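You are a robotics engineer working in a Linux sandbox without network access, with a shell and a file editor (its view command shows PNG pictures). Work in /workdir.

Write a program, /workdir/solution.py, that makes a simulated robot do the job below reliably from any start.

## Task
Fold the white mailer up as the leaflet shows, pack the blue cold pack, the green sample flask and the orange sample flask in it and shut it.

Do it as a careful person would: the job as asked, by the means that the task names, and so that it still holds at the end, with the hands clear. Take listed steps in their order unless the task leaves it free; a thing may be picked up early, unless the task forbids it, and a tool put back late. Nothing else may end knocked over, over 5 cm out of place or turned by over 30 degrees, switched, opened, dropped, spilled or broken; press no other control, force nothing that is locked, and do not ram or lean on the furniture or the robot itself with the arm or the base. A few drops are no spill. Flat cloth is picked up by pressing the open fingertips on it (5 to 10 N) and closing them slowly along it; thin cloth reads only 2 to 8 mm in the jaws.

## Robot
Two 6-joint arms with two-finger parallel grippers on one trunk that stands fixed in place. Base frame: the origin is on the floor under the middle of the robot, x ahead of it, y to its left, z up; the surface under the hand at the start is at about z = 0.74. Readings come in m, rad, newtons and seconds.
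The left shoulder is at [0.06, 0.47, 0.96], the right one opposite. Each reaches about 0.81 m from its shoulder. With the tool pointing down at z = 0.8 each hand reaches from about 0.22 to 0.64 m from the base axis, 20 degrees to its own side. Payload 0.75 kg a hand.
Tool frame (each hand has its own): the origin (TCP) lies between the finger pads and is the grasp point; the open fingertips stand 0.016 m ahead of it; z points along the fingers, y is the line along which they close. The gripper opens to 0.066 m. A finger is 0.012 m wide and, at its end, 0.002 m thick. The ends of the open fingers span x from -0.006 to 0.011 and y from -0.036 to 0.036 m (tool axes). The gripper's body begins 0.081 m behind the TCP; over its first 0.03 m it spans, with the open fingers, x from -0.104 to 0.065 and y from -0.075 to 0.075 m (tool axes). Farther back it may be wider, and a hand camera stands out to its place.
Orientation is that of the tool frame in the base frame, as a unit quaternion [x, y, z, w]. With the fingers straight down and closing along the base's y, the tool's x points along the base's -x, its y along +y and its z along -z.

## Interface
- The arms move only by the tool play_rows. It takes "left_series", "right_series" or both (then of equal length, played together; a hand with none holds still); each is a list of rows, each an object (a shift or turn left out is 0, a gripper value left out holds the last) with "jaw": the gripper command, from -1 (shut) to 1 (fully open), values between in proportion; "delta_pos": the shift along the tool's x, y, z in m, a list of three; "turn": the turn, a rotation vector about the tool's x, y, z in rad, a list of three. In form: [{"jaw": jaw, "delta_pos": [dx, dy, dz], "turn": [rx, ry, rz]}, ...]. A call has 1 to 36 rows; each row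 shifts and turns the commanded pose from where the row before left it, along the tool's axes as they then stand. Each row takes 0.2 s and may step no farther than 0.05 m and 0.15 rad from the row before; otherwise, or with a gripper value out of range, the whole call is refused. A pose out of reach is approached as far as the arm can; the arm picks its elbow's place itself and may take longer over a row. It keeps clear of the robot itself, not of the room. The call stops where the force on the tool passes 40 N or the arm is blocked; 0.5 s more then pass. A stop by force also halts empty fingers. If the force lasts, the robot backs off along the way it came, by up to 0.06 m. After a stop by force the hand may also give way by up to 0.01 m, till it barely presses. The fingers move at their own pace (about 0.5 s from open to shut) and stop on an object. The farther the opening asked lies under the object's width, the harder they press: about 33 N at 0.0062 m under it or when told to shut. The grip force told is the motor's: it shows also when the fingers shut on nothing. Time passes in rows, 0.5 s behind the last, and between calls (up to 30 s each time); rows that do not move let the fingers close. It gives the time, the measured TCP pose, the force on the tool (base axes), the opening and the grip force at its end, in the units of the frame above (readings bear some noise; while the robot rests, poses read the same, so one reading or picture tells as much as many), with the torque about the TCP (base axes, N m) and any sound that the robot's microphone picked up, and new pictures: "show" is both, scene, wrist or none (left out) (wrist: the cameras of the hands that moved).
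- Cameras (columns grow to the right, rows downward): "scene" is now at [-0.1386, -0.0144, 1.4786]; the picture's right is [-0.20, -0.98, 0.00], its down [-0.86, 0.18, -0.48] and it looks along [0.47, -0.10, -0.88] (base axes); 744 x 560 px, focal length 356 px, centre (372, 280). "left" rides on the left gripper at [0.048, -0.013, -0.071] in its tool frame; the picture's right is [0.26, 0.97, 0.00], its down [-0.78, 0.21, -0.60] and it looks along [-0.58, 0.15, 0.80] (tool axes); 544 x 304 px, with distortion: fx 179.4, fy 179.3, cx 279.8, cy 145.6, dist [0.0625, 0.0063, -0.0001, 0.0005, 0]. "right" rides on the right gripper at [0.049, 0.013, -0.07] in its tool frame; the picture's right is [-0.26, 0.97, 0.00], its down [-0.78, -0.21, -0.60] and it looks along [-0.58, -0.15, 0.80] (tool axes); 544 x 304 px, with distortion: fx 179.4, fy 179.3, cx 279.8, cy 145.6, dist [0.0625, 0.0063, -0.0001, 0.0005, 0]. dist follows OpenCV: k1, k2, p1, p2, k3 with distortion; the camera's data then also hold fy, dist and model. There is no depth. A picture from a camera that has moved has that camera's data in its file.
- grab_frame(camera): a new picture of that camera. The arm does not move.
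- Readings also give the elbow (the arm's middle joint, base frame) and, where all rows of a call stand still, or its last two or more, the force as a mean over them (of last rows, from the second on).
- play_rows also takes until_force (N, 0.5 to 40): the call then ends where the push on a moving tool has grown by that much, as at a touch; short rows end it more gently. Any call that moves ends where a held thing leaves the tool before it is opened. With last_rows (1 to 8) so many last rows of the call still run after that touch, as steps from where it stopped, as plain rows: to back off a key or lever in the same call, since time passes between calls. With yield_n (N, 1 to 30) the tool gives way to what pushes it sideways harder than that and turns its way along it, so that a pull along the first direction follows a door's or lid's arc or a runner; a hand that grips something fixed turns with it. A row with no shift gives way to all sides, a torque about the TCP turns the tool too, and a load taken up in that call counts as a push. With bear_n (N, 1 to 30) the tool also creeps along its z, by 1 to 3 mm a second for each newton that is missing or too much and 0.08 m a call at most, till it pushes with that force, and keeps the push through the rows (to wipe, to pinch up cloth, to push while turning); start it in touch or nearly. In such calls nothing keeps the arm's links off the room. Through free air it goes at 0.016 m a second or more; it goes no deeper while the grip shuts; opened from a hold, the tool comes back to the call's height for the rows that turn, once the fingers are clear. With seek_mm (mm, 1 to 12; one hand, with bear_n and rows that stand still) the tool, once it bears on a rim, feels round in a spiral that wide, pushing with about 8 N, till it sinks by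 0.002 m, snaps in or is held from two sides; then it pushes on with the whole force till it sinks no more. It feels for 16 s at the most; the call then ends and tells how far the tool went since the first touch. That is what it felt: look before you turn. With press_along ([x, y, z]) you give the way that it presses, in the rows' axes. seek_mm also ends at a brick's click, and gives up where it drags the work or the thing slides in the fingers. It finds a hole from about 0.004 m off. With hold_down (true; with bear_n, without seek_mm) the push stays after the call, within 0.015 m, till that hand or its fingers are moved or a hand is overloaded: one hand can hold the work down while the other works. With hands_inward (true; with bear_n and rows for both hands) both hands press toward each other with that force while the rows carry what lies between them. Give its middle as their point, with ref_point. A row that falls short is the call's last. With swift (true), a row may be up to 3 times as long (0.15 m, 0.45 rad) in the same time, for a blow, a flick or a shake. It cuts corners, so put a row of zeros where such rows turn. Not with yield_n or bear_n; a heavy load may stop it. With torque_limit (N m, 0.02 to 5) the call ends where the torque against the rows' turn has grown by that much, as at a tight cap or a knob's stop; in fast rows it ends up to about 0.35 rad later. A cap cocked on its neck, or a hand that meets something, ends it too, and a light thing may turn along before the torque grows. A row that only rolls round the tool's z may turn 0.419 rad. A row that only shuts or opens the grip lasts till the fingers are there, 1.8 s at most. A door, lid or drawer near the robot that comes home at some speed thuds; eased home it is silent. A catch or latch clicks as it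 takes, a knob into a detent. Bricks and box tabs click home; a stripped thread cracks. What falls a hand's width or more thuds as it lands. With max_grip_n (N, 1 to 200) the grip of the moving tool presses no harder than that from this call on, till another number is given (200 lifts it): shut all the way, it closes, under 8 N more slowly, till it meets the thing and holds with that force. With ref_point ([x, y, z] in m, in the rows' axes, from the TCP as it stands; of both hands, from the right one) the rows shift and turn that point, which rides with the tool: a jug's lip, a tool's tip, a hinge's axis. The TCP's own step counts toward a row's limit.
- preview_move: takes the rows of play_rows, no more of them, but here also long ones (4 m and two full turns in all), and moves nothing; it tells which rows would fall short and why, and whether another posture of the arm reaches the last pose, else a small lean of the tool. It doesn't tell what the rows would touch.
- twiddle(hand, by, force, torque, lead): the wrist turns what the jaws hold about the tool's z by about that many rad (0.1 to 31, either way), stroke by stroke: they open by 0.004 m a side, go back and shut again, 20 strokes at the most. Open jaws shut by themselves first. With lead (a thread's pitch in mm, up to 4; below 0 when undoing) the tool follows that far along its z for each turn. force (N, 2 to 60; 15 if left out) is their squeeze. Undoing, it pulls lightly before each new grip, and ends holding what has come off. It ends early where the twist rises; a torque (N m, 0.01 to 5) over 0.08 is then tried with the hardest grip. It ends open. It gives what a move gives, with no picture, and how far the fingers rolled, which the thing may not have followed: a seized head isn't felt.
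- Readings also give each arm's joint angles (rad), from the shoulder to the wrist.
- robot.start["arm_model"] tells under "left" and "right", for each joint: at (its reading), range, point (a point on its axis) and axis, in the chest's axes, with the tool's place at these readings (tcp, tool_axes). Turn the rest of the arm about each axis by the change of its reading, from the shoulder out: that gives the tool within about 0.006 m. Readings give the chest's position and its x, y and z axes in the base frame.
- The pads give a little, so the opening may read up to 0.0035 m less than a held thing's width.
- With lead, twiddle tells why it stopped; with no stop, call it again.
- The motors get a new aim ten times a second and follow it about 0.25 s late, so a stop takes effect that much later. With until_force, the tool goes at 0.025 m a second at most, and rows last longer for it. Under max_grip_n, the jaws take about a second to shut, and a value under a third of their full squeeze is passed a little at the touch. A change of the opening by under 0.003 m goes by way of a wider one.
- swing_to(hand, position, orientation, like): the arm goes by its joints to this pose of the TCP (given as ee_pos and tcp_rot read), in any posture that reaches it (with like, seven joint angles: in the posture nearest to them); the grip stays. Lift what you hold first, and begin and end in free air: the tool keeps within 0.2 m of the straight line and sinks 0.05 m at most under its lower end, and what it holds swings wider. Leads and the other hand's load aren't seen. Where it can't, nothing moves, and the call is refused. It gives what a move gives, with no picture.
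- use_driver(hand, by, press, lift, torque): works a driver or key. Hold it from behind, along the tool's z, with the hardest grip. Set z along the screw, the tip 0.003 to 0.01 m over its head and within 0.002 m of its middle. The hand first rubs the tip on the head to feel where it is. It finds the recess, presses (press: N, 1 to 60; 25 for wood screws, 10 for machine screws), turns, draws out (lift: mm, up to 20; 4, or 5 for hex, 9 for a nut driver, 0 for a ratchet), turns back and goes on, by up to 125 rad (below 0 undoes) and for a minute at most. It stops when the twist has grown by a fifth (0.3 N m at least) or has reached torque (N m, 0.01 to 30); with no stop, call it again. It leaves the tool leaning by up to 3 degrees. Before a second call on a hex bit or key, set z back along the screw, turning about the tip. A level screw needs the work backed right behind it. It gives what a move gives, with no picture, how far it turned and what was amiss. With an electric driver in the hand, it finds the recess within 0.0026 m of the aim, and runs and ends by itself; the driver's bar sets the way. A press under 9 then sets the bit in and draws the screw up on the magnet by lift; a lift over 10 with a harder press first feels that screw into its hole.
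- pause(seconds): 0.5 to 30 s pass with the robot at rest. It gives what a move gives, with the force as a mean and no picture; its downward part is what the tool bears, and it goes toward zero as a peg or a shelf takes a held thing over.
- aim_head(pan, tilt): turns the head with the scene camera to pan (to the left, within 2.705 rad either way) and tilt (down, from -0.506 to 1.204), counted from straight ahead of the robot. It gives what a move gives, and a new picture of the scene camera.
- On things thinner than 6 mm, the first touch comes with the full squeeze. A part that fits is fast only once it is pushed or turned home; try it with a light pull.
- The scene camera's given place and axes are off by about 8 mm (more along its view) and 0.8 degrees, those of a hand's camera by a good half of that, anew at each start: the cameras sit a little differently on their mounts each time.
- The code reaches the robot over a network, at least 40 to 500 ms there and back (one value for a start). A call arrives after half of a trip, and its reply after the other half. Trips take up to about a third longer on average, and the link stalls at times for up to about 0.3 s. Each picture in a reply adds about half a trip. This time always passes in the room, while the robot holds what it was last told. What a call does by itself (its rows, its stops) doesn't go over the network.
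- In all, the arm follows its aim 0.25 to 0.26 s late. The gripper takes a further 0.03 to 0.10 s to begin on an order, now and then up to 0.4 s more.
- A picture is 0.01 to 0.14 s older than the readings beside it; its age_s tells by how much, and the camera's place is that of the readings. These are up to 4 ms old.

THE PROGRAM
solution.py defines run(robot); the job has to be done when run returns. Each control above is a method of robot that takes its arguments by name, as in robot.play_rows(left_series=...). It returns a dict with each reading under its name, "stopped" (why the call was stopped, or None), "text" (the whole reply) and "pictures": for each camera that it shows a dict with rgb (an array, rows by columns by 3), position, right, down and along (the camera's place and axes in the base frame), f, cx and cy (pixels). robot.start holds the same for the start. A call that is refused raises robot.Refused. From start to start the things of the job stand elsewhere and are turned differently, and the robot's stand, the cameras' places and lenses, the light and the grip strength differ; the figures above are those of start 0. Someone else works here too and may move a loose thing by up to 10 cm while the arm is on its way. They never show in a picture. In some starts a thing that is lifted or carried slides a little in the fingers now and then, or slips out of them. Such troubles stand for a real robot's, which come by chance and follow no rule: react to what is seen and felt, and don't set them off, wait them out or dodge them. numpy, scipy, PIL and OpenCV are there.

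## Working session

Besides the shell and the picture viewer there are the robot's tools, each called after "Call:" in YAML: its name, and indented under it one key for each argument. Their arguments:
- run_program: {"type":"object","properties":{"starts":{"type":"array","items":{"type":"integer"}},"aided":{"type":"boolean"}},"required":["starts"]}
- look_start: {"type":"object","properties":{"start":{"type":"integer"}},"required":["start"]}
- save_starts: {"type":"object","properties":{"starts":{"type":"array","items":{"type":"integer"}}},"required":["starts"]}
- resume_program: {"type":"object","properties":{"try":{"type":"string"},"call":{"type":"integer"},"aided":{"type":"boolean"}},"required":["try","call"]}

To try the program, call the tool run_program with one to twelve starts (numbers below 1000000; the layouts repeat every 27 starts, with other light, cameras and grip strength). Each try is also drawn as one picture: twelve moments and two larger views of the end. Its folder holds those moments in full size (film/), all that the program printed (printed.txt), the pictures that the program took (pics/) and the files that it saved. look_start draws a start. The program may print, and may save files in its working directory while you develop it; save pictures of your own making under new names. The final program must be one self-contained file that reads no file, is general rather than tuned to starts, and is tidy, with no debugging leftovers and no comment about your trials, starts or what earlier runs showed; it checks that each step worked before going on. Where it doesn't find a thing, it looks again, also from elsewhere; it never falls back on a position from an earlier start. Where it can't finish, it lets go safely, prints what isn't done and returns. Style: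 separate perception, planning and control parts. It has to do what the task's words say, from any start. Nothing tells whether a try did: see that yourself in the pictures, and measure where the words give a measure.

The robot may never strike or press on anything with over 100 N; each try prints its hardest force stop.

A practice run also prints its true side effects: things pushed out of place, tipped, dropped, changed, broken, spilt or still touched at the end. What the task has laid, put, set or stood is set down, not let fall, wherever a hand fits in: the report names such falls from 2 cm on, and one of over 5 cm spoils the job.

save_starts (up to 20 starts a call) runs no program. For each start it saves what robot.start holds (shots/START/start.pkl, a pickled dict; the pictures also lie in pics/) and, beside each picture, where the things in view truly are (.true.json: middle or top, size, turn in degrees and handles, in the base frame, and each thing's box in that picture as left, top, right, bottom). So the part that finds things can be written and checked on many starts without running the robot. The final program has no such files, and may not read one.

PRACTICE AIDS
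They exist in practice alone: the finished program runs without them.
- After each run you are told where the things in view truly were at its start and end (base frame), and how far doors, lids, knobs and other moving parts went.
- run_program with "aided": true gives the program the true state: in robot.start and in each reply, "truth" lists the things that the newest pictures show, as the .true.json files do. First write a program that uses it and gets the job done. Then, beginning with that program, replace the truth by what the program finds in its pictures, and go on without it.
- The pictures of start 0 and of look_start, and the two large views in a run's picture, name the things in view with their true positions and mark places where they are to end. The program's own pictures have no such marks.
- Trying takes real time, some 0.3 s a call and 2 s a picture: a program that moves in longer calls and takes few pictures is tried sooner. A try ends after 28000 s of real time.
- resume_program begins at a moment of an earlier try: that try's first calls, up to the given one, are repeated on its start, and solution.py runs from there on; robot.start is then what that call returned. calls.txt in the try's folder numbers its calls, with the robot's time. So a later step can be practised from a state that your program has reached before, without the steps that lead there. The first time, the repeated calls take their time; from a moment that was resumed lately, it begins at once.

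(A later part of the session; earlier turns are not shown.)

View /workdir/tmp/a.png

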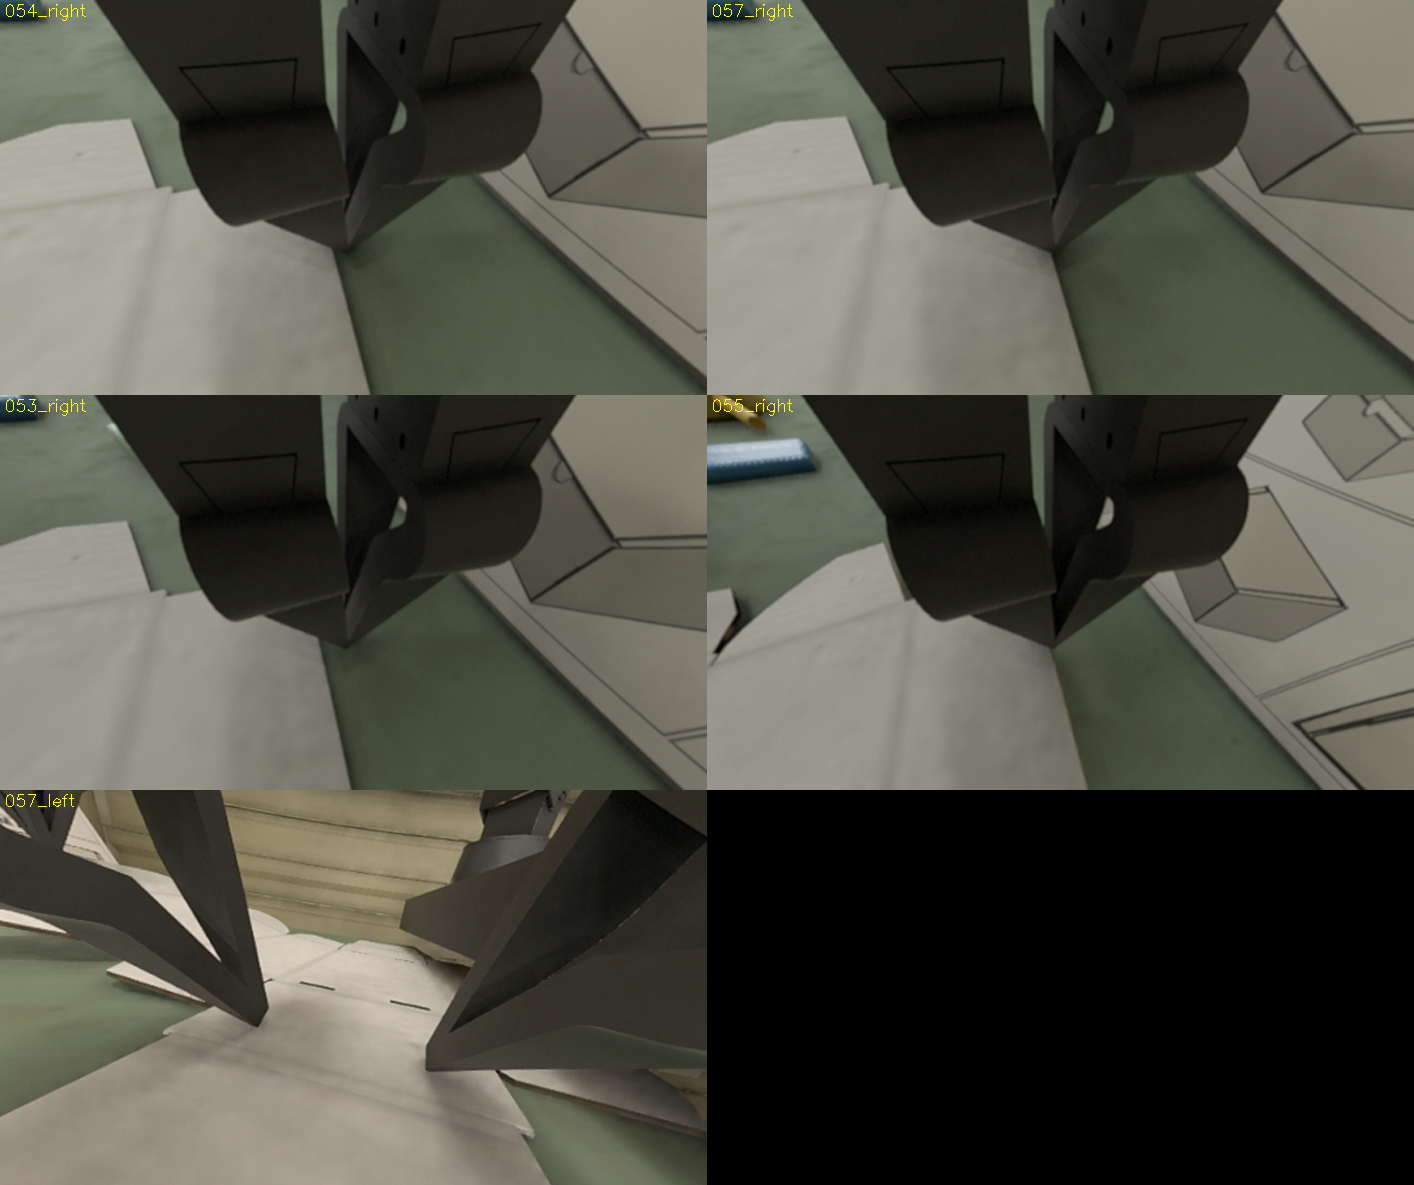

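```bash
cd /workdir; ls; ls runs | tail -5; wc -l src/* dev/*.py; cat src/0_head.py src/1_model.py
```

```text
dev
pics
runs
shots
solution.py
src
start0
tmp
015_start13
016_start13
017_start13
018_start13
019_start13
   80 src/0_head.py
   37 src/1_model.py
  205 src/2_percept.py
   76 src/3_kin.py
  175 src/4_ctrl.py
   16 src/5_plan.py
   36 src/6_job.py
   55 dev/exp_lib.py
   52 dev/fingfit.py
   47 dev/flatfit.py
   76 dev/harness.py
   23 dev/kin.py
   17 dev/lib0.py
   19 dev/mont.py
  914 total
"""Fold the white mailer, pack the cold pack and both flasks into it, and shut it.

Parts: geometry, the mailer's model, perception, kinematics, control, planning, and the job.
Lengths are metres and angles of creases and turns are degrees. Poses are 4 x 4 matrices.
The mailer's own frame lies on the table under the middle of its floor: u points to the
lid, v to the left and w up.
"""
import cv2
import numpy as np
from scipy import ndimage, optimize
from scipy.spatial.transform import Rotation

TABLE = 0.74
HANDS = ("left", "right")
MM = 0.001


class Trouble(Exception):
    """A step of the job that could not be done."""


# ----------------------------------------------------------------------------------------
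# Geometry
# ----------------------------------------------------------------------------------------

X, Y, Z = np.eye(3)


def unit(v):
    v = np.asarray(v, float)
    return v / np.linalg.norm(v, axis=-1, keepdims=True)


def from_rotvec(v):
    return cv2.Rodrigues(np.asarray(v, float))[0]


def to_rotvec(matrix):
    return Rotation.from_matrix(matrix).as_rotvec()


def turn(axis, degrees):
    return from_rotvec(np.asarray(axis, float) * np.radians(degrees))


def frame(position=(0, 0, 0), rotation=np.eye(3)):
    pose = np.eye(4)
    pose[:3, :3], pose[:3, 3] = rotation, position
    return pose


def inverse(pose):
    return frame(-pose[:3, :3].T @ pose[:3, 3], pose[:3, :3].T)


def carry(pose, points):
    return np.asarray(points, float) @ pose[:3, :3].T + pose[:3, 3]


def shifted(pose, by):
    return frame(pose[:3, 3] + by, pose[:3, :3])


def nudged(pose, step):
    """The pose shifted by step[:3] and turned about its own origin by step[3:]."""
    return frame(pose[:3, 3] + step[:3], from_rotvec(step[3:]) @ pose[:3, :3])


def gap(start, end):
    """The step that nudges start to end."""
    return np.r_[end[:3, 3] - start[:3, 3], to_rotvec(end[:3, :3] @ start[:3, :3].T)]


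def on_table(place):
    """The pose of a place (x, y, yaw) on the table."""
    return frame([place[0], place[1], TABLE], turn(Z, place[2]))


def wrap(degrees, period=360):
    return (degrees + period / 2) % period - period / 2


# ----------------------------------------------------------------------------------------
# The mailer's model
# ----------------------------------------------------------------------------------------

CARD = 3 * MM

# The left half of the flat blank's outline as (u, v) in mm; None marks a slit between panels.
HALF_OUTLINE = [
    (316.5, 0), (316.5, 58), (314, 68), (308, 74), (299, 76.5), (249, 77.5), (249, 82), (241, 82),
    (220, 146.5), (185, 146.5), (172, 141), (160, 132), (150, 121), (143, 110), (138, 97), (136, 82), None,
    (131, 90), (131, 121), (117, 144.5), (66, 144.5), None,
    (60, 150), (60, 168), (56.5, 170), (56, 175), (53, 248.5),
    (-53, 248.5), (-56, 175), (-56.5, 170), (-60, 168), (-60, 150), None,
    (-66, 144.5), (-117, 144.5), (-131, 121), (-131, 90), (-134, 90), (-134, 15)]


def flat_polygon():
    half = np.array([corner for corner in HALF_OUTLINE if corner]) * MM
    return np.vstack([half, half[::-1] * [1, -1]])


def flat_edges(spacing=4):
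    """Points along the flat blank's upper rim, with the rim's outward normals."""
    points, normals = [], []
    for start, end in zip(HALF_OUTLINE, HALF_OUTLINE[1:]):
        if start is None or end is None or np.hypot(*np.subtract(end, start)) < 6:
            continue
        along = np.subtract(end, start)
        count = int(max(1, np.hypot(*along) // spacing))
        for share in (np.arange(count) + 0.5) / count:
            u, v = start + share * along
            for side in (1, -1):
                points.append([u * MM, side * v * MM, CARD - 0.2 * MM])
                normals.append(unit([along[1], -side * along[0], 0]))
    return np.array(points), np.array(normals)
```

```bash
cd /workdir; cat src/2_percept.py
```

```text
# ----------------------------------------------------------------------------------------
# Perception
# ----------------------------------------------------------------------------------------

def told_pose(picture):
    axes = np.stack([picture["right"], picture["down"], picture["along"]], 1)
    return frame(picture["position"], Rotation.from_matrix(axes).as_matrix())


class View:
    """A picture together with the pose of the camera that took it."""

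    def __init__(self, picture, pose):
        self.picture, self.pose = picture, pose
        self.rgb = picture["rgb"].astype(np.float32)
        self.pale = cv2.GaussianBlur(self.rgb.min(2), (0, 0), 0.7)

    def project(self, points, pose=None):
        picture = self.picture
        seen = carry(inverse(self.pose if pose is None else pose), points)
        depth = np.maximum(seen[..., 2], 1e-3)
        x, y = seen[..., 0] / depth, seen[..., 1] / depth
        k1, k2, p1, p2 = picture.get("dist", np.zeros(5))[:4]
        r2 = np.minimum(x * x + y * y, 9)
        gain = 1 + k1 * r2 + k2 * r2 * r2
        column = x * gain + 2 * p1 * x * y + p2 * (r2 + 2 * x * x)
        row = y * gain + p1 * (r2 + 2 * y * y) + 2 * p2 * x * y
        return np.stack([picture["cx"] + picture["f"] * column - 0.5,
                         picture["cy"] + picture.get("fy", picture["f"]) * row - 0.5], -1)

    def from_above(self, xs, ys, height):
        """The picture laid on a level plane, with rows along xs and columns along ys."""
        grid = np.stack(np.meshgrid(xs, ys, [height], indexing="ij"), -1)[:, :, 0]
        pixels = self.project(grid).astype(np.float32)
        return cv2.remap(self.rgb, pixels[..., 0], pixels[..., 1], cv2.INTER_LINEAR)


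def sample(image, pixels):
    return ndimage.map_coordinates(image, [pixels[..., 1], pixels[..., 0]], order=1, cval=np.nan)


def best_offsets(strength, offsets, reach):
    """Per row of edge strengths, the offset of the best edge near the middle and its strength."""
    best = np.clip(np.argmax(strength * np.exp(-0.5 * (offsets / reach) ** 2), 1), 1, len(offsets) - 2)
    before, at, after = (strength[np.arange(len(best)), best + i] for i in (-1, 0, 1))
    bend = before - 2 * at + after
    fine = np.clip(0.5 * (before - after) / np.where(bend < 0, bend, -np.inf), -1, 1)
    return offsets[best] + fine * (offsets[1] - offsets[0]), at


def fit_edges(project, state, spread, measure, reaches):
    """Fit a state so that the points project(state) fall on edges, in searches that narrow.

    measure(state, reach) gives the edges' pixels, their normals and which of them were found.
    Returns the state, what the edges tell about it (an inverse covariance) and how many fit.
    """
    prior, start = np.diag(1 / np.square(spread)), state
    for reach in reaches:
        edges, normals, found = measure(state, reach)
        scale = max(0.5, reach / 5)
        for _ in range(3):
            pixels = project(state)
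            miss = ((edges - pixels) * normals).sum(1)
            slopes = np.stack([((project(state + step) - pixels) * normals).sum(1) / step.sum()
                               for step in np.diag(spread) * 1e-3], 1)
            weight = found / (scale ** 2 + miss ** 2) / 4
            knowledge = slopes.T @ (weight[:, None] * slopes)
            state = state + np.linalg.solve(knowledge + prior, slopes.T @ (weight * miss) - prior @ (state - start))
    return state, knowledge, int((found & (abs(miss) < 1)).sum())


def image_normals(view, points, tangents, outward, pose=None):
    """The pixels of points on edges, and the edges' normals in the picture on the outward side."""
    pixels = view.project(points, pose)
    along = unit(view.project(points + MM * tangents, pose) - pixels + 1e-9)
    normals = np.stack([along[:, 1], -along[:, 0]], 1)
    side = ((view.project(points + MM * outward, pose) - pixels) * normals).sum(1)
    return pixels, normals * np.where(side < 0, -1, 1)[:, None]


# The corners of a finger in the tool's frame, with y counted from its pad.
FINGER_OUTLINE = [((0.0174, 0.0205, -0.025), (0.0088, 0.0024, 0.017), 14, X),
                  ((0.0088, 0.0001, 0.017), (-0.0009, 0.0001, 0.0169), 6, Z),
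                  ((-0.0009, 0.0001, 0.0169), (-0.0194, 0.0052, -0.035), 14, -X)]
OPENING = 0.066


def find_mount(picture, told):
    """A hand camera's true pose in the tool's frame, from where it sees the open fingers."""
    points, tangents, signs = [], [], []
    for side in (1, -1):
        for start, end, count, _ in FINGER_OUTLINE:
            start, end = (np.add(corner, OPENING / 2 * Y) * [1, side, 1] for corner in (start, end))
            shares = np.linspace(0.08, 0.94, count) if count > 6 else np.linspace(0.2, 0.8, count)
            points += [start + share * (end - start) for share in shares]
            tangents += [unit(end - start)] * count
            signs += [side] * count
    points, tangents, signs = np.array(points), np.array(tangents), np.array(signs)
    view = View(picture, told)

    def outline(step):
        pixels = view.project(points, nudged(told, step))
        along = unit(view.project(points + MM * tangents, nudged(told, step)) - pixels)
        return pixels, np.stack([-along[:, 1], along[:, 0]], 1) * signs[:, None]

    def measure(step, reach):
        pixels, normals = outline(step)
        offsets = np.arange(-reach - 1, reach + 1.1, 0.5)
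        line = sample(sharp, pixels[:, None] + offsets[:, None] * normals[:, None])
        offset, strength = best_offsets(np.nan_to_num(line[:, 4:] - line[:, :-4]), offsets[2:-2], np.inf)
        return pixels + offset[:, None] * normals, normals, strength > 15

    sharp = cv2.GaussianBlur(view.rgb[..., 1], (0, 0), 0.7)
    soft = np.log(cv2.GaussianBlur(view.rgb[..., 1], (0, 0), 1.5) + 15)
    steps = np.arange(-0.016, 0.0161, 0.0016)
    shifts = np.stack(np.meshgrid(steps, steps, steps), -1).reshape(-1, 3)
    pixels, normals = view.project(points - shifts[:, None]), outline(np.zeros(6))[1]
    contrast = np.nan_to_num(sample(soft, pixels + 3 * normals) - sample(soft, pixels - 3 * normals))
    score = np.minimum(contrast, 0.5).mean(1) - np.square(shifts / 0.087).sum(1)
    step = np.r_[shifts[np.argmax(score)], 0, 0, 0]
    step = fit_edges(lambda step: view.project(points, nudged(told, step)), step,
                     [0.01] * 3 + [0.01] * 3, measure, (6, 4, 3, 2))[0]
    return nudged(told, step)


def spot_blank(view):
    """The flat blank's rough place (x, y, yaw) and how well it matches, from a view of the table."""
    cell = 4 * MM
    xs, ys = np.arange(-0.2, 0.9, cell), np.arange(-0.8, 0.6, cell)
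    top = view.from_above(xs, ys, TABLE + CARD)
    pale, bright = top.min(2), top.max(2)
    work = np.ix_((xs > 0.22) & (xs < 0.64), abs(ys + 0.15) < 0.4)
    white = np.percentile(pale[work], 90)
    card = (pale > 0.68 * white) & (pale > 0.75 * bright)
    evidence = np.where(card, 1, np.where(bright > 0.4 * white, -1, 0)).astype(np.float32)
    half, best = 88, (-np.inf, None)
    for yaw in range(-60, 61, 3):
        corners = flat_polygon() @ turn(Z, yaw)[:2, :2].T / cell + half
        inside = cv2.fillPoly(np.zeros((2 * half + 1,) * 2, np.float32), [np.int32(corners[:, ::-1].round())], 1)
        pattern = 2 * inside - cv2.dilate(inside, np.ones((13, 13)))
        score = cv2.matchTemplate(evidence, pattern, cv2.TM_CCORR) / abs(pattern).sum()
        row, column = np.unravel_index(score.argmax(), score.shape)
        if score[row, column] > best[0]:
            best = score[row, column], np.array([xs[row + half], ys[column + half], yaw])
    return best[1], best[0]


def sight_on_blank(view, place, reaches):
    """The camera's pose as the flat blank's outline shows it: pose, inverse covariance, edge count."""
    points, outward = flat_edges()
    points, outward = carry(on_table(place), points), outward @ turn(Z, place[2]).T
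    white, bright = np.percentile(view.pale, 97), view.rgb.max(2)

    def measure(step, reach):
        pixels, normals = image_normals(view, points, np.cross(outward, Z), outward, nudged(view.pose, step))
        offsets = np.arange(-reach - 3, reach + 3.1, 0.5)
        lines = pixels[:, None] + offsets[:, None] * normals[:, None]
        pale = sample(view.pale, lines)
        card_on_table = (pale[:, :-12] > 0.55 * white) & (sample(bright, lines)[:, 12:] > 0.36 * white)
        drop = np.nan_to_num((pale[:, 4:-8] - pale[:, 8:-4]) * card_on_table)
        offset, strength = best_offsets(drop, offsets[6:-6], reach)
        return pixels + offset[:, None] * normals, normals, strength > 0.1 * white

    step, knowledge, count = fit_edges(lambda step: view.project(points, nudged(view.pose, step)), np.zeros(6),
                                       [0.008] * 3 + [0.05] * 3, measure, reaches)
    return nudged(view.pose, step), knowledge, count


class Survey:
    """Finds both arms' errors, the scene camera's pose and the blank's place from sights on the blank."""

    def __init__(self, chains, mounts, scene_pose, place):
        self.chains, self.mounts, self.told_scene, self.first_place = chains, mounts, scene_pose, place
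        self.place, self.scene_pose, self.sights = place, scene_pose, []
        arm = Chain.ERROR_SPREAD
        self.spread = np.r_[0.05, 0.05, 10, [0.008] * 3, [0.014] * 3, arm, arm]
        self.state = np.zeros(len(self.spread))

    def add(self, camera, q, pose, knowledge):
        """Take in a camera's pose that was sighted with the blank at its present estimate."""
        play = np.zeros(6) if camera == "scene" else np.square([0.9 * MM] * 3 + [0.004] * 3)
        covariance = np.linalg.inv(knowledge + np.eye(6)) + np.diag(play)
        weights = np.linalg.cholesky(np.linalg.inv(covariance)).T
        self.sights.append((camera, q, inverse(on_table(self.place)) @ pose, weights))
        self.state = optimize.least_squares(self.misses, self.state, loss="soft_l1", f_scale=2).x
        self.place, self.scene_pose, errors = self._unpack(self.state)
        for hand in HANDS:
            self.chains[hand].error = errors[hand]

    def _unpack(self, state):
        values = state * self.spread
        errors = dict(zip(HANDS, np.split(values[9:], 2)))
        return self.first_place + values[:3], nudged(self.told_scene, values[3:9]), errors

    def misses(self, state):
        place, scene_pose, errors = self._unpack(state)
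        misses = [state]
        for camera, q, relative, weights in self.sights:
            pose = scene_pose
            if camera != "scene":
                pose = self.chains[camera].true_pose(q, errors[camera]) @ self.mounts[camera]
            misses.append(weights @ gap(on_table(place) @ relative, pose))
        return np.concatenate(misses)
```

```bash
cd /workdir; cat src/3_kin.py src/4_ctrl.py src/5_plan.py src/6_job.py dev/harness.py dev/mk.sh dev/mont.py
```

```text
# ----------------------------------------------------------------------------------------
# Kinematics
# ----------------------------------------------------------------------------------------

class Chain:
    """One arm's joints, and how far its hand truly lies from where the motors read it."""

    JOINTS = [0, 1, 3, 4, 5, 6]
    # Spread of the errors: joint zeros, shoulder shift, tool shift and tool turn.
    ERROR_SPREAD = np.r_[0.03, 0.01, 0.01, 0.05, 0.035, 0.04, [0.003] * 3, [0.0012] * 3, 0.004, 0.004, 0.01]

    def __init__(self, start, hand):
        model, chest = start["arm_model"][hand], np.array(start["chest position"])
        self.zero = np.array(model["at"])[self.JOINTS]
        self.limits = np.array(model["range"])[self.JOINTS]
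        self.points = np.array(model["point"])[self.JOINTS] + chest
        self.axes = unit(np.array(model["axis"])[self.JOINTS])
        axes = Rotation.from_matrix(np.array(model["tool_axes"]).T).as_matrix()
        self.tool = frame(model["tcp"] + chest, axes)
        self.shoulder = self.points[1]
        self.error = np.zeros(len(self.ERROR_SPREAD))

    def links(self, q):
        """The read pose of the tool at joint angles q, its Jacobian and the joints' places."""
        rotation, shift = np.eye(3), np.zeros(3)
        axes, points = np.empty((6, 3)), np.empty((6, 3))
        for i in range(6):
            axes[i], points[i] = rotation @ self.axes[i], rotation @ self.points[i] + shift
            rotation = rotation @ from_rotvec(self.axes[i] * (q[i] - self.zero[i]))
            shift = points[i] - rotation @ self.points[i]
        pose = frame(shift, rotation) @ self.tool
        return pose, np.vstack([np.cross(axes, pose[:3, 3] - points).T, axes.T]), points

    def read_pose(self, q):
        return self.links(q)[0]

    def true_pose(self, q, error=None):
        error = self.error if error is None else error
        return shifted(self.read_pose(q + error[:6]), error[6:9]) @ frame(error[9:12], from_rotvec(error[12:]))

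    def _solve(self, pose, q, offset):
        weights = np.array([1, 1, 1, 0.2, 0.2, 0.2])
        for _ in range(40):
            now, jacobian, _ = self.links(q + offset)
            miss = gap(now, pose) * weights
            if np.linalg.norm(miss) < 5e-5:
                break
            jacobian = jacobian * weights[:, None]
            step = jacobian.T @ np.linalg.solve(jacobian @ jacobian.T + 2e-5 * np.eye(6), miss)
            q = np.clip(q + step * min(1, 0.4 / abs(step).max()), self.limits[:, 0], self.limits[:, 1])
        return q, np.linalg.norm(miss)

    def read_joints(self, pose, near):
        """The joint angles at which the motors read this pose."""
        return self._solve(pose, near, 0)[0]

    def joints(self, pose, near):
        """The joint angles that truly put the tool at this pose, and by how much they miss it."""
        error = self.error
        flange = shifted(pose @ inverse(frame(error[9:12], from_rotvec(error[12:]))), -error[6:9])
        return self._solve(flange, near, error[:6])

    def posture(self, pose):
        """The joint angles for a pose with the elbow up and the wrist bent down, or None."""
        reach = pose[:3, 3] - 0.2 * pose[:3, 2] - self.shoulder
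        heading = np.arctan2(reach[1], reach[0])
        guess = np.array([heading * self.axes[0][2], 0.4, 1.3, 0, 1.4, 0])
        rest = self.read_pose(guess)[:3, :3]
        roll = rest.T @ pose[:3, :3]
        sense = self.axes[5] @ self.tool[:3, 2]
        guess[5] = np.clip(sense * np.arctan2(roll[1, 0] - roll[0, 1], roll[0, 0] + roll[1, 1]), -2.9, 2.9)
        q, miss = self.joints(pose, guess)
        roomy = min((q - self.limits[:, 0]).min(), (self.limits[:, 1] - q).min()) > 0.08
        return q if miss < 0.001 and roomy and q[2] > 0.25 and q[4] > 0.15 else None


# ----------------------------------------------------------------------------------------
# Control
# ----------------------------------------------------------------------------------------

ROW_TIME = 0.2
ROW_SHIFT, ROW_TURN, ROWS_PER_CALL = 0.042, 0.135, 36
DOWN = np.diag([-1.0, 1.0, -1.0])
TIP = np.array([0.004, 0, 0.017])


def hand_pose(position, heading=0, lean=0, toward=0, point=TIP):
    """The tool's pose with its point at a position.

    The hand's camera looks along the bearing heading and the jaws close across it; the
    fingers lean from straight down toward the bearing toward.
    """
    rotation = turn(turn(Z, toward) @ -Y, lean) @ turn(Z, heading) @ DOWN
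    return frame(position - rotation @ point, rotation)


def jaw_for(width):
    return float(np.clip(2 * width / OPENING - 1, -1, 1))


class Arm:
    """One arm: where it is, where it is meant to go, and the rows queued for it.

    The joints are soft and have friction. So the motors are aimed ahead of the goal: by the
    friction's dead band in the direction of travel, and by the give that yields a wanted push.
    """

    STIFFNESS = np.array([43, 265, 227, 10.4, 37, 10.4])
    DEAD_BAND = np.array([5, 10, 6, 2, 2, 4]) * 1e-3

    def __init__(self, hand, start):
        self.hand, self.chain = hand, Chain(start, hand)
        self.take(start)
        self.rows = []
        self.resync()

    def take(self, reply):
        rotation = Rotation.from_quat(reply[self.hand + "_tcp_rot"]).as_matrix()
        self.read = frame(reply[self.hand + "_ee_pos"], rotation)
        self.q = self.chain.read_joints(self.read, np.array(reply[self.hand + "_joint angles"])[Chain.JOINTS])
        self.force = np.array(reply[self.hand + "_ft_force"])
        self.width = reply[self.hand + "_grip_width"]

    def resync(self):
        """Take the place where the arm has got to as its goal and as the motors' aim."""
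        self.aim_q = self.goal_q = self.loaded_q = self.q
        self.lead, self.push = np.zeros(6), np.zeros(3)

    @property
    def pose(self):
        return self.chain.true_pose(self.q)

    @property
    def tip(self):
        return carry(self.pose, TIP)

    @property
    def goal(self):
        return self.chain.true_pose(self.goal_q)

    def _step(self, q, jaw=None):
        """Queue one step of the goal; it takes more than one row only where one is too short."""
        self.goal_q = q
        pose, jacobian, _ = self.chain.links(q)
        wrench = np.r_[self.push, np.cross(pose[:3, :3] @ TIP, self.push)]
        before, self.loaded_q = self.loaded_q, q + jacobian.T @ wrench / self.STIFFNESS
        self.lead = np.clip(self.lead + 3 * (self.loaded_q - before), -self.DEAD_BAND, self.DEAD_BAND)
        start, end = self.aim_q, self.loaded_q + self.lead
        step = gap(self.chain.read_pose(start), self.chain.read_pose(end))
        count = int(max(np.linalg.norm(step[:3]) / 0.048, np.linalg.norm(step[3:]) / 0.146)) + 1
        for share in np.arange(1, count + 1) / count:
            before, self.aim_q = self.aim_q, start + share * (end - start)
            step = inverse(self.chain.read_pose(before)) @ self.chain.read_pose(self.aim_q)
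            row = {"delta_pos": step[:3, 3].tolist(), "turn": to_rotvec(step[:3, :3]).tolist()}
            self.rows.append(row if jaw is None else {**row, "jaw": jaw})

    def line(self, pose, speed=0.15, jaw=None, push=None, rows=1):
        """Queue a straight move of the tool, along which its push changes to the given force."""
        start, first_push = self.goal, self.push
        step = gap(start, pose)
        count = int(np.ceil(max(np.linalg.norm(step[:3]) / (speed * ROW_TIME), np.linalg.norm(step[3:]) / ROW_TURN, rows)))
        for share in np.arange(1, count + 1) / count:
            q, miss = self.chain.joints(nudged(start, share * step), self.goal_q)
            if miss > 0.003:
                raise Trouble(f"the {self.hand} hand cannot reach {pose[:3, 3].round(3)}")
            if push is not None:
                self.push = first_push + share * (push - first_push)
            self._step(q, jaw)
        return self

    def shift(self, by, **how):
        return self.line(shifted(self.goal, by), **how)

    def swing(self, pose, jaw=None):
        """Queue a move by the joints, through free air."""
        end = self.chain.posture(pose)
        if end is None:
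            raise Trouble(f"the {self.hand} hand cannot reach {pose[:3, 3].round(3)}")
        path = np.linspace(self.goal_q, end, 25)
        poses = [self.chain.read_pose(q) for q in path]
        steps = np.array([gap(a, b) for a, b in zip(poses, poses[1:])])
        rows = np.maximum(np.linalg.norm(steps[:, :3], axis=1) / ROW_SHIFT, np.linalg.norm(steps[:, 3:], axis=1) / ROW_TURN)
        rows = np.r_[0, np.cumsum(rows + 1e-6)]
        for at in np.linspace(0, rows[-1], int(rows[-1]) + 2)[1:]:
            self._step(np.array([np.interp(at, rows, joint) for joint in path.T]), jaw)
        return self

    def wait(self, rows=1, jaw=None):
        self.rows += [{} if jaw is None else {"jaw": jaw}] * rows
        return self

    def learn(self, share):
        """Put a share of what the last free move fell short by down to the motors' aim."""
        self.aim_q = self.aim_q - share * (self.goal_q - self.q)
        self.loaded_q = self.q

    def miss(self):
        return np.linalg.norm(self.tip - carry(self.goal, TIP))


class Rig:
    """Both arms and the cameras."""

    def __init__(self, robot):
        self.robot, self.reply = robot, robot.start
        self.arms = {hand: Arm(hand, robot.start) for hand in HANDS}
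        pictures = robot.start["pictures"]
        self.mounts = {hand: find_mount(pictures[hand], inverse(arm.read) @ told_pose(pictures[hand]))
                       for hand, arm in self.arms.items()}
        self.scene_pose = told_pose(pictures["scene"])

    def take(self, reply):
        self.reply = reply
        for arm in self.arms.values():
            arm.take(reply)

    def play(self, **options):
        """Play the queued rows of both arms. Returns why they were stopped, or None."""
        moving = [arm for arm in self.arms.values() if arm.rows]
        count = max(len(arm.rows) for arm in moving)
        series = {arm.hand + "_series": arm.rows + [{}] * (count - len(arm.rows)) for arm in moving}
        for arm in moving:
            arm.rows = []
        for first in range(0, count, ROWS_PER_CALL):
            part = {name: rows[first:first + ROWS_PER_CALL] for name, rows in series.items()}
            self.take(self.robot.play_rows(**part, **options))
            if self.reply["stopped"]:
                for arm in moving:
                    arm.resync()
                break
        return self.reply["stopped"]

    def move(self, within=None):
        """Play rows that lead through free air; within is how close the fingertips have to come."""
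        moving = [arm for arm in self.arms.values() if arm.rows]
        for _ in range(4):
            if self.play():
                raise Trouble(f"a hand was stopped on its way: {self.reply['stopped']}")
            off = [arm for arm in moving if within and arm.miss() > within]
            for arm in moving:
                arm.learn(0.9 if arm in off else 0.3)
            if not off:
                return
            moving = [arm.shift(np.zeros(3)) for arm in off]
        self.play()

    def view(self, camera):
        pose = self.scene_pose if camera == "scene" else self.arms[camera].pose @ self.mounts[camera]
        return View(self.robot.grab_frame(camera=camera)["pictures"][camera], pose)


# ----------------------------------------------------------------------------------------
# Planning
# ----------------------------------------------------------------------------------------

REST = {"left": hand_pose([0.32, 0.20, 0.96], -30), "right": hand_pose([0.36, -0.45, 0.95], 10)}

# Poses from which the hands' cameras see the flat blank in widely different postures.
SURVEY_POSES = {
    "left": [hand_pose([0.33, -0.13, 0.86], 0, 40, -30), hand_pose([0.33, -0.02, 0.84], -20, 30, -100),
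             hand_pose([0.38, 0.00, 0.87], -90), hand_pose([0.41, 0.03, 0.87], 180, 35, -20),
             hand_pose([0.50, -0.04, 0.85], 180, 30, -80)],
    "right": [hand_pose([0.42, -0.28, 0.85], -130, 35, 60), hand_pose([0.41, -0.38, 0.86], 20, 20, 80),
              hand_pose([0.32, -0.12, 0.86], 50, 10, -100), hand_pose([0.40, -0.36, 0.84], 110, 15, -60),
              hand_pose([0.50, -0.20, 0.86], 170, 5, 30)]}


# ----------------------------------------------------------------------------------------
# The job
# ----------------------------------------------------------------------------------------

class Job:
    def __init__(self, robot):
        self.rig = Rig(robot)
        self.left, self.right = (self.rig.arms[hand] for hand in HANDS)
        self.place = None

    def rest(self, *arms):
        for arm in arms:
            arm.swing(REST[arm.hand])
        self.rig.move()

    def survey(self):
        """Find the flat blank, and true up the arms and the scene camera against it."""
        rig = self.rig
        self.rest(self.left, self.right)
        view = rig.view("scene")
        place, match = spot_blank(view)
        survey = Survey({hand: arm.chain for hand, arm in rig.arms.items()}, rig.mounts, view.pose, place)
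        survey.add("scene", None, *sight_on_blank(view, place, (6, 4, 3, 2, 2))[:2])
        for arm in (self.left, self.right):
            for pose in SURVEY_POSES[arm.hand]:
                arm.swing(pose).wait()
                rig.move()
                pose, knowledge, count = sight_on_blank(rig.view(arm.hand), survey.place, (25, 25, 16, 16, 10, 6, 4, 3, 3))
                print(arm.hand, count, gap(arm.pose @ rig.mounts[arm.hand], pose) * [1e3, 1e3, 1e3, 57, 57, 57])
                if count > 70:
                    survey.add(arm.hand, arm.q, pose, knowledge)
            self.rest(arm)
        self.place, rig.scene_pose = survey.place, survey.scene_pose
        print(survey.place*[1e3,1e3,1], survey.misses(survey.state)[39:].reshape(-1,6), [a.chain.error*1e3 for a in rig.arms.values()])


# ------------------------------------------------------------------ dev harness
import sys, os, pickle, time
np.set_printoptions(precision=1, suppress=True, linewidth=220)
SHORT={'front wall':'F','back wall':'B','left front ear':'LFe','right front ear':'RFe','left back ear':'LBe','right back ear':'RBe','left outer wall':'Lo','left wall top':'Lt','left inner wall':'Li','right outer wall':'Ro','right wall top':'Rt','right inner wall':'Ri','lid':'lid','left lid wing':'Lw','right lid wing':'Rw','tuck flap':'flap'}
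def tstr(r):
    T={t['name']:t for t in r.get('truth',[])}; s=''
    if 'white mailer' in T: m=T['white mailer']; s=f"base {m['centre']} yaw {wrap(m['yaw']+90):.0f} tilt {m['tilt']} |"
    for k,v in SHORT.items():
        t=T.get('white mailer '+k)
        if t and abs(t['now'])>=0.5: s+=f" {v}={t['now']:.0f}"
    return s
PIV={'left outer wall':(0,93),'right outer wall':(0,-93),'back wall':(59,0),'front wall':(-59,0)}
def tplace(r):
    T={t['name']:t for t in r.get('truth',[])}; m=T['white mailer']; A=[(0,0)]; B=[m['centre'][:2]]
    for k,v in PIV.items():
        if 'white mailer '+k in T: A.append(v); B.append(T['white mailer '+k]['pivot'][:2])
    A=np.array(A)*MM; B=np.array(B); a=A-A.mean(0); b=B-B.mean(0)
    yaw=np.degrees(np.arctan2((a[:,0]*b[:,1]-a[:,1]*b[:,0]).sum(),(a*b).sum())) if len(A)>2 else wrap(m['yaw']+90)
    return np.r_[B.mean(0)-turn(Z,yaw)[:2,:2]@A.mean(0),yaw]
class Proxy:
    def __init__(s,robot,n=0): s._r=robot; s.start=robot.start; s.Refused=robot.Refused; s.n=n; s.job=None; s.last=robot.start; s.shots=[]; s.quiet=False
    def __getattr__(s,name):
        f=getattr(s._r,name)
        def call(**k):
            r=f(**k); s.n+=1; s.last=r
            if name=='preview_move': return r
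            o=f"#{s.n} t{r.get('time_s',0):.0f} {name[:4]}"
            if s.job and name=='play_rows':
                for h,a in s.job.rig.arms.items():
                    if h+'_series' in k:
                        a.take(r); e=gap(a.goal,a.pose)
                        o+=f" {h[0].upper()}{len(k[h+'_series'])} tip {(a.tip-[0,0,TABLE])*1e3} err {(a.tip-carry(a.goal,TIP))*1e3} {np.degrees(np.linalg.norm(e[3:])):.1f}d F {a.force.round()} w {a.width*1e3:.1f}"+(f" je {((a.q-a.goal_q)*1e3).round().astype(int)} lag {((a.aim_q-a.q)*1e3).round().astype(int)}" if getattr(s,'jv',0) else '')
            if r.get('pictures'):
                o+=' '+','.join(r['pictures'])+' '+tstr(r)
                if s.job:
                    for a in s.job.rig.arms.values():
                        if 'time_s' in r: a.take(r)
                    rig=s.job.rig
                    for c,p in r['pictures'].items():
                        rec=dict(n=s.n,cam=c,pic=p,pose=rig.scene_pose if c=='scene' else rig.arms[c].pose@rig.mounts[c],truth=r.get('truth'),arms={h:(a.pose,a.width,a.q) for h,a in rig.arms.items()},gauge=getattr(s.job,'gauge',None))
                        pickle.dump(rec,open(f'shot{s.n:03d}_{c}.pkl','wb'))
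            if not s.quiet: print(o,r.get('stopped') or '',*[l for l in r['text'].split('\n') if any(w in l for w in ('sound','short','click','heard','thud'))],flush=True)
            return r
        return call
def begin(robot,ck=None):
    sys.stdout=open('log.txt','w')
    px=Proxy(robot)
    if ck is None: job=Job(px)
    else:
        d=pickle.load(open(ck,'rb')); px.n=d['n']; job=Job.__new__(Job); job.__dict__.update(d['job'])
        rig=job.rig=Rig.__new__(Rig); rig.__dict__.update(d['rig']); rig.robot=px; rig.arms={}
        for h in HANDS:
            a=rig.arms[h]=Arm.__new__(Arm); a.__dict__.update(d['arms'][h]); a.chain=Chain.__new__(Chain); a.chain.__dict__.update(d['chains'][h])
        for a in rig.arms.values():
            if not hasattr(a,'lead'): a.lead=np.zeros(6); a.push=np.zeros(3); a.loaded_q=a.goal_q
        job.left,job.right=rig.arms['left'],rig.arms['right']; 'time_s' in robot.start and rig.take(robot.start)
    px.job=job; return job
def checkpoint(job,tag=''):
    rig=job.rig; n=rig.robot.n; plain=lambda o,*no:{k:v for k,v in o.__dict__.items() if k not in no}
    pickle.dump(dict(n=n,job=plain(job,'rig','left','right'),rig=plain(rig,'robot','arms','reply'),arms={h:plain(a,'chain') for h,a in rig.arms.items()},chains={h:plain(a.chain) for h,a in rig.arms.items()}),open(f'ck{n}.pkl','wb'))
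    print('== checkpoint',n,tag,flush=True)
def peek(job,cam='scene'):
    """picture + truth; sets job.place from the truth"""
    v=job.rig.view(cam); r=job.rig.robot.last
    if any(t['name']=='white mailer' for t in r.get('truth',[])):
        if getattr(job,'gauge',None) is None: job.gauge=on_table(job.place)@inverse(on_table(tplace(r)))
        T=job.gauge@on_table(tplace(r)); job.place=np.r_[T[:2,3],np.degrees(np.arctan2(T[1,0],T[0,0]))]
    return v
def B(job,u,v,w=0): return carry(on_table(job.place),np.array([u,v,w])*MM)
def HP(job,u,v,w,heading=0,lean=0,toward=0,point=TIP): return hand_pose(B(job,u,v,w),heading+job.place[2],lean,toward+job.place[2],point)
O=np.zeros(3)
def truetip(job,a):
    v=peek(job,a.hand); P,k,n=sight_on_blank(v,job.place,(10,6,4,3,3)); T=P@inverse(job.rig.mounts[a.hand])
    print('   seen tips',carry(inverse(on_table(job.place))@T,[TIP+Y*a.width/2,TIP-Y*a.width/2]).ravel()*1e3,'model',carry(inverse(on_table(job.place))@a.pose,[TIP+Y*a.width/2,TIP-Y*a.width/2]).ravel()*1e3,n)
cat src/[0-9]_*.py dev/harness.py - > solution.py
import sys, numpy as np, cv2, os
from PIL import Image
# usage: mont.py out cols scale files...
out,cols,scale=sys.argv[1],int(sys.argv[2]),float(sys.argv[3])
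ims=[]
for f in sys.argv[4:]:
    crop=None
    if ':' in f: f,c=f.split(':'); crop=[int(x) for x in c.split(',')]
    im=np.array(Image.open(f).convert('RGB'))
    if crop: im=im[crop[1]:crop[3],crop[0]:crop[2]]
    if ('left' in f or 'right' in f) : im=im[::-1,::-1]
    im=cv2.resize(im,None,fx=scale,fy=scale,interpolation=cv2.INTER_CUBIC)
    im=(255*(im/255.)**0.75).astype(np.uint8)
    cv2.putText(im,os.path.basename(f)[:-4],(4,16),0,0.55,(255,255,0),1)
    ims.append(im)
h=max(i.shape[0] for i in ims); w=max(i.shape[1] for i in ims)
rows=-(-len(ims)//cols); M=np.zeros((rows*h,cols*w,3),np.uint8)
for k,i in enumerate(ims): M[k//cols*h:k//cols*h+i.shape[0],k%cols*w:k%cols*w+i.shape[1]]=i
Image.fromarray(M).save(out)
```

```bash
cd /workdir; ls runs/019_start13 runs/019_start13/pics; cat runs/019_start13/log.txt; sed -n '/^def run/,$p' solution.py
```

```text
runs/019_start13:
calls.txt
film
film.png
log.txt
pics
printed.txt
shot042_right.pkl
shot043_scene.pkl
shot044_left.pkl
solution.py

runs/019_start13/pics:
053_right.json
053_right.png
055_right.json
055_right.png
056_scene.json
056_scene.png
057_left.json
057_left.png
#41 t77 play R8 tip [ 564.3 -252.7   55.9] err [ 12.4 -16.9  -0.1] 1.7d F [19.  1. -3.] w 0.0 
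#42 t0 grab right base [0.246, -0.24, 0.742] yaw -8 tilt 0 | B=6 Lt=1 lid=8 flap=4 
#43 t0 grab scene base [0.246, -0.24, 0.742] yaw -8 tilt 0 | B=6 Lt=1 lid=8 flap=4 
#44 t0 grab left base [0.246, -0.24, 0.742] yaw -8 tilt 0 | B=6 Lt=1 lid=8 flap=4 
def run(robot):
    job=begin(robot,'/workdir/runs/018_start13/ck40.pkl'); rig=job.rig; L,R=job.left,job.right; rig.robot.jv=0
    R.line(HP(job,328,30,0,90),.03).shift(O,push=-2*Z)
    R.line(HP(job,313,30,0,90),.04)
    for u,w in ((308,6),(303,20),(297,38),(290,56)): R.line(HP(job,u,30,w,90),.2,push=O)
    rig.play(); peek(job,'right'); peek(job); peek(job,'left')
```

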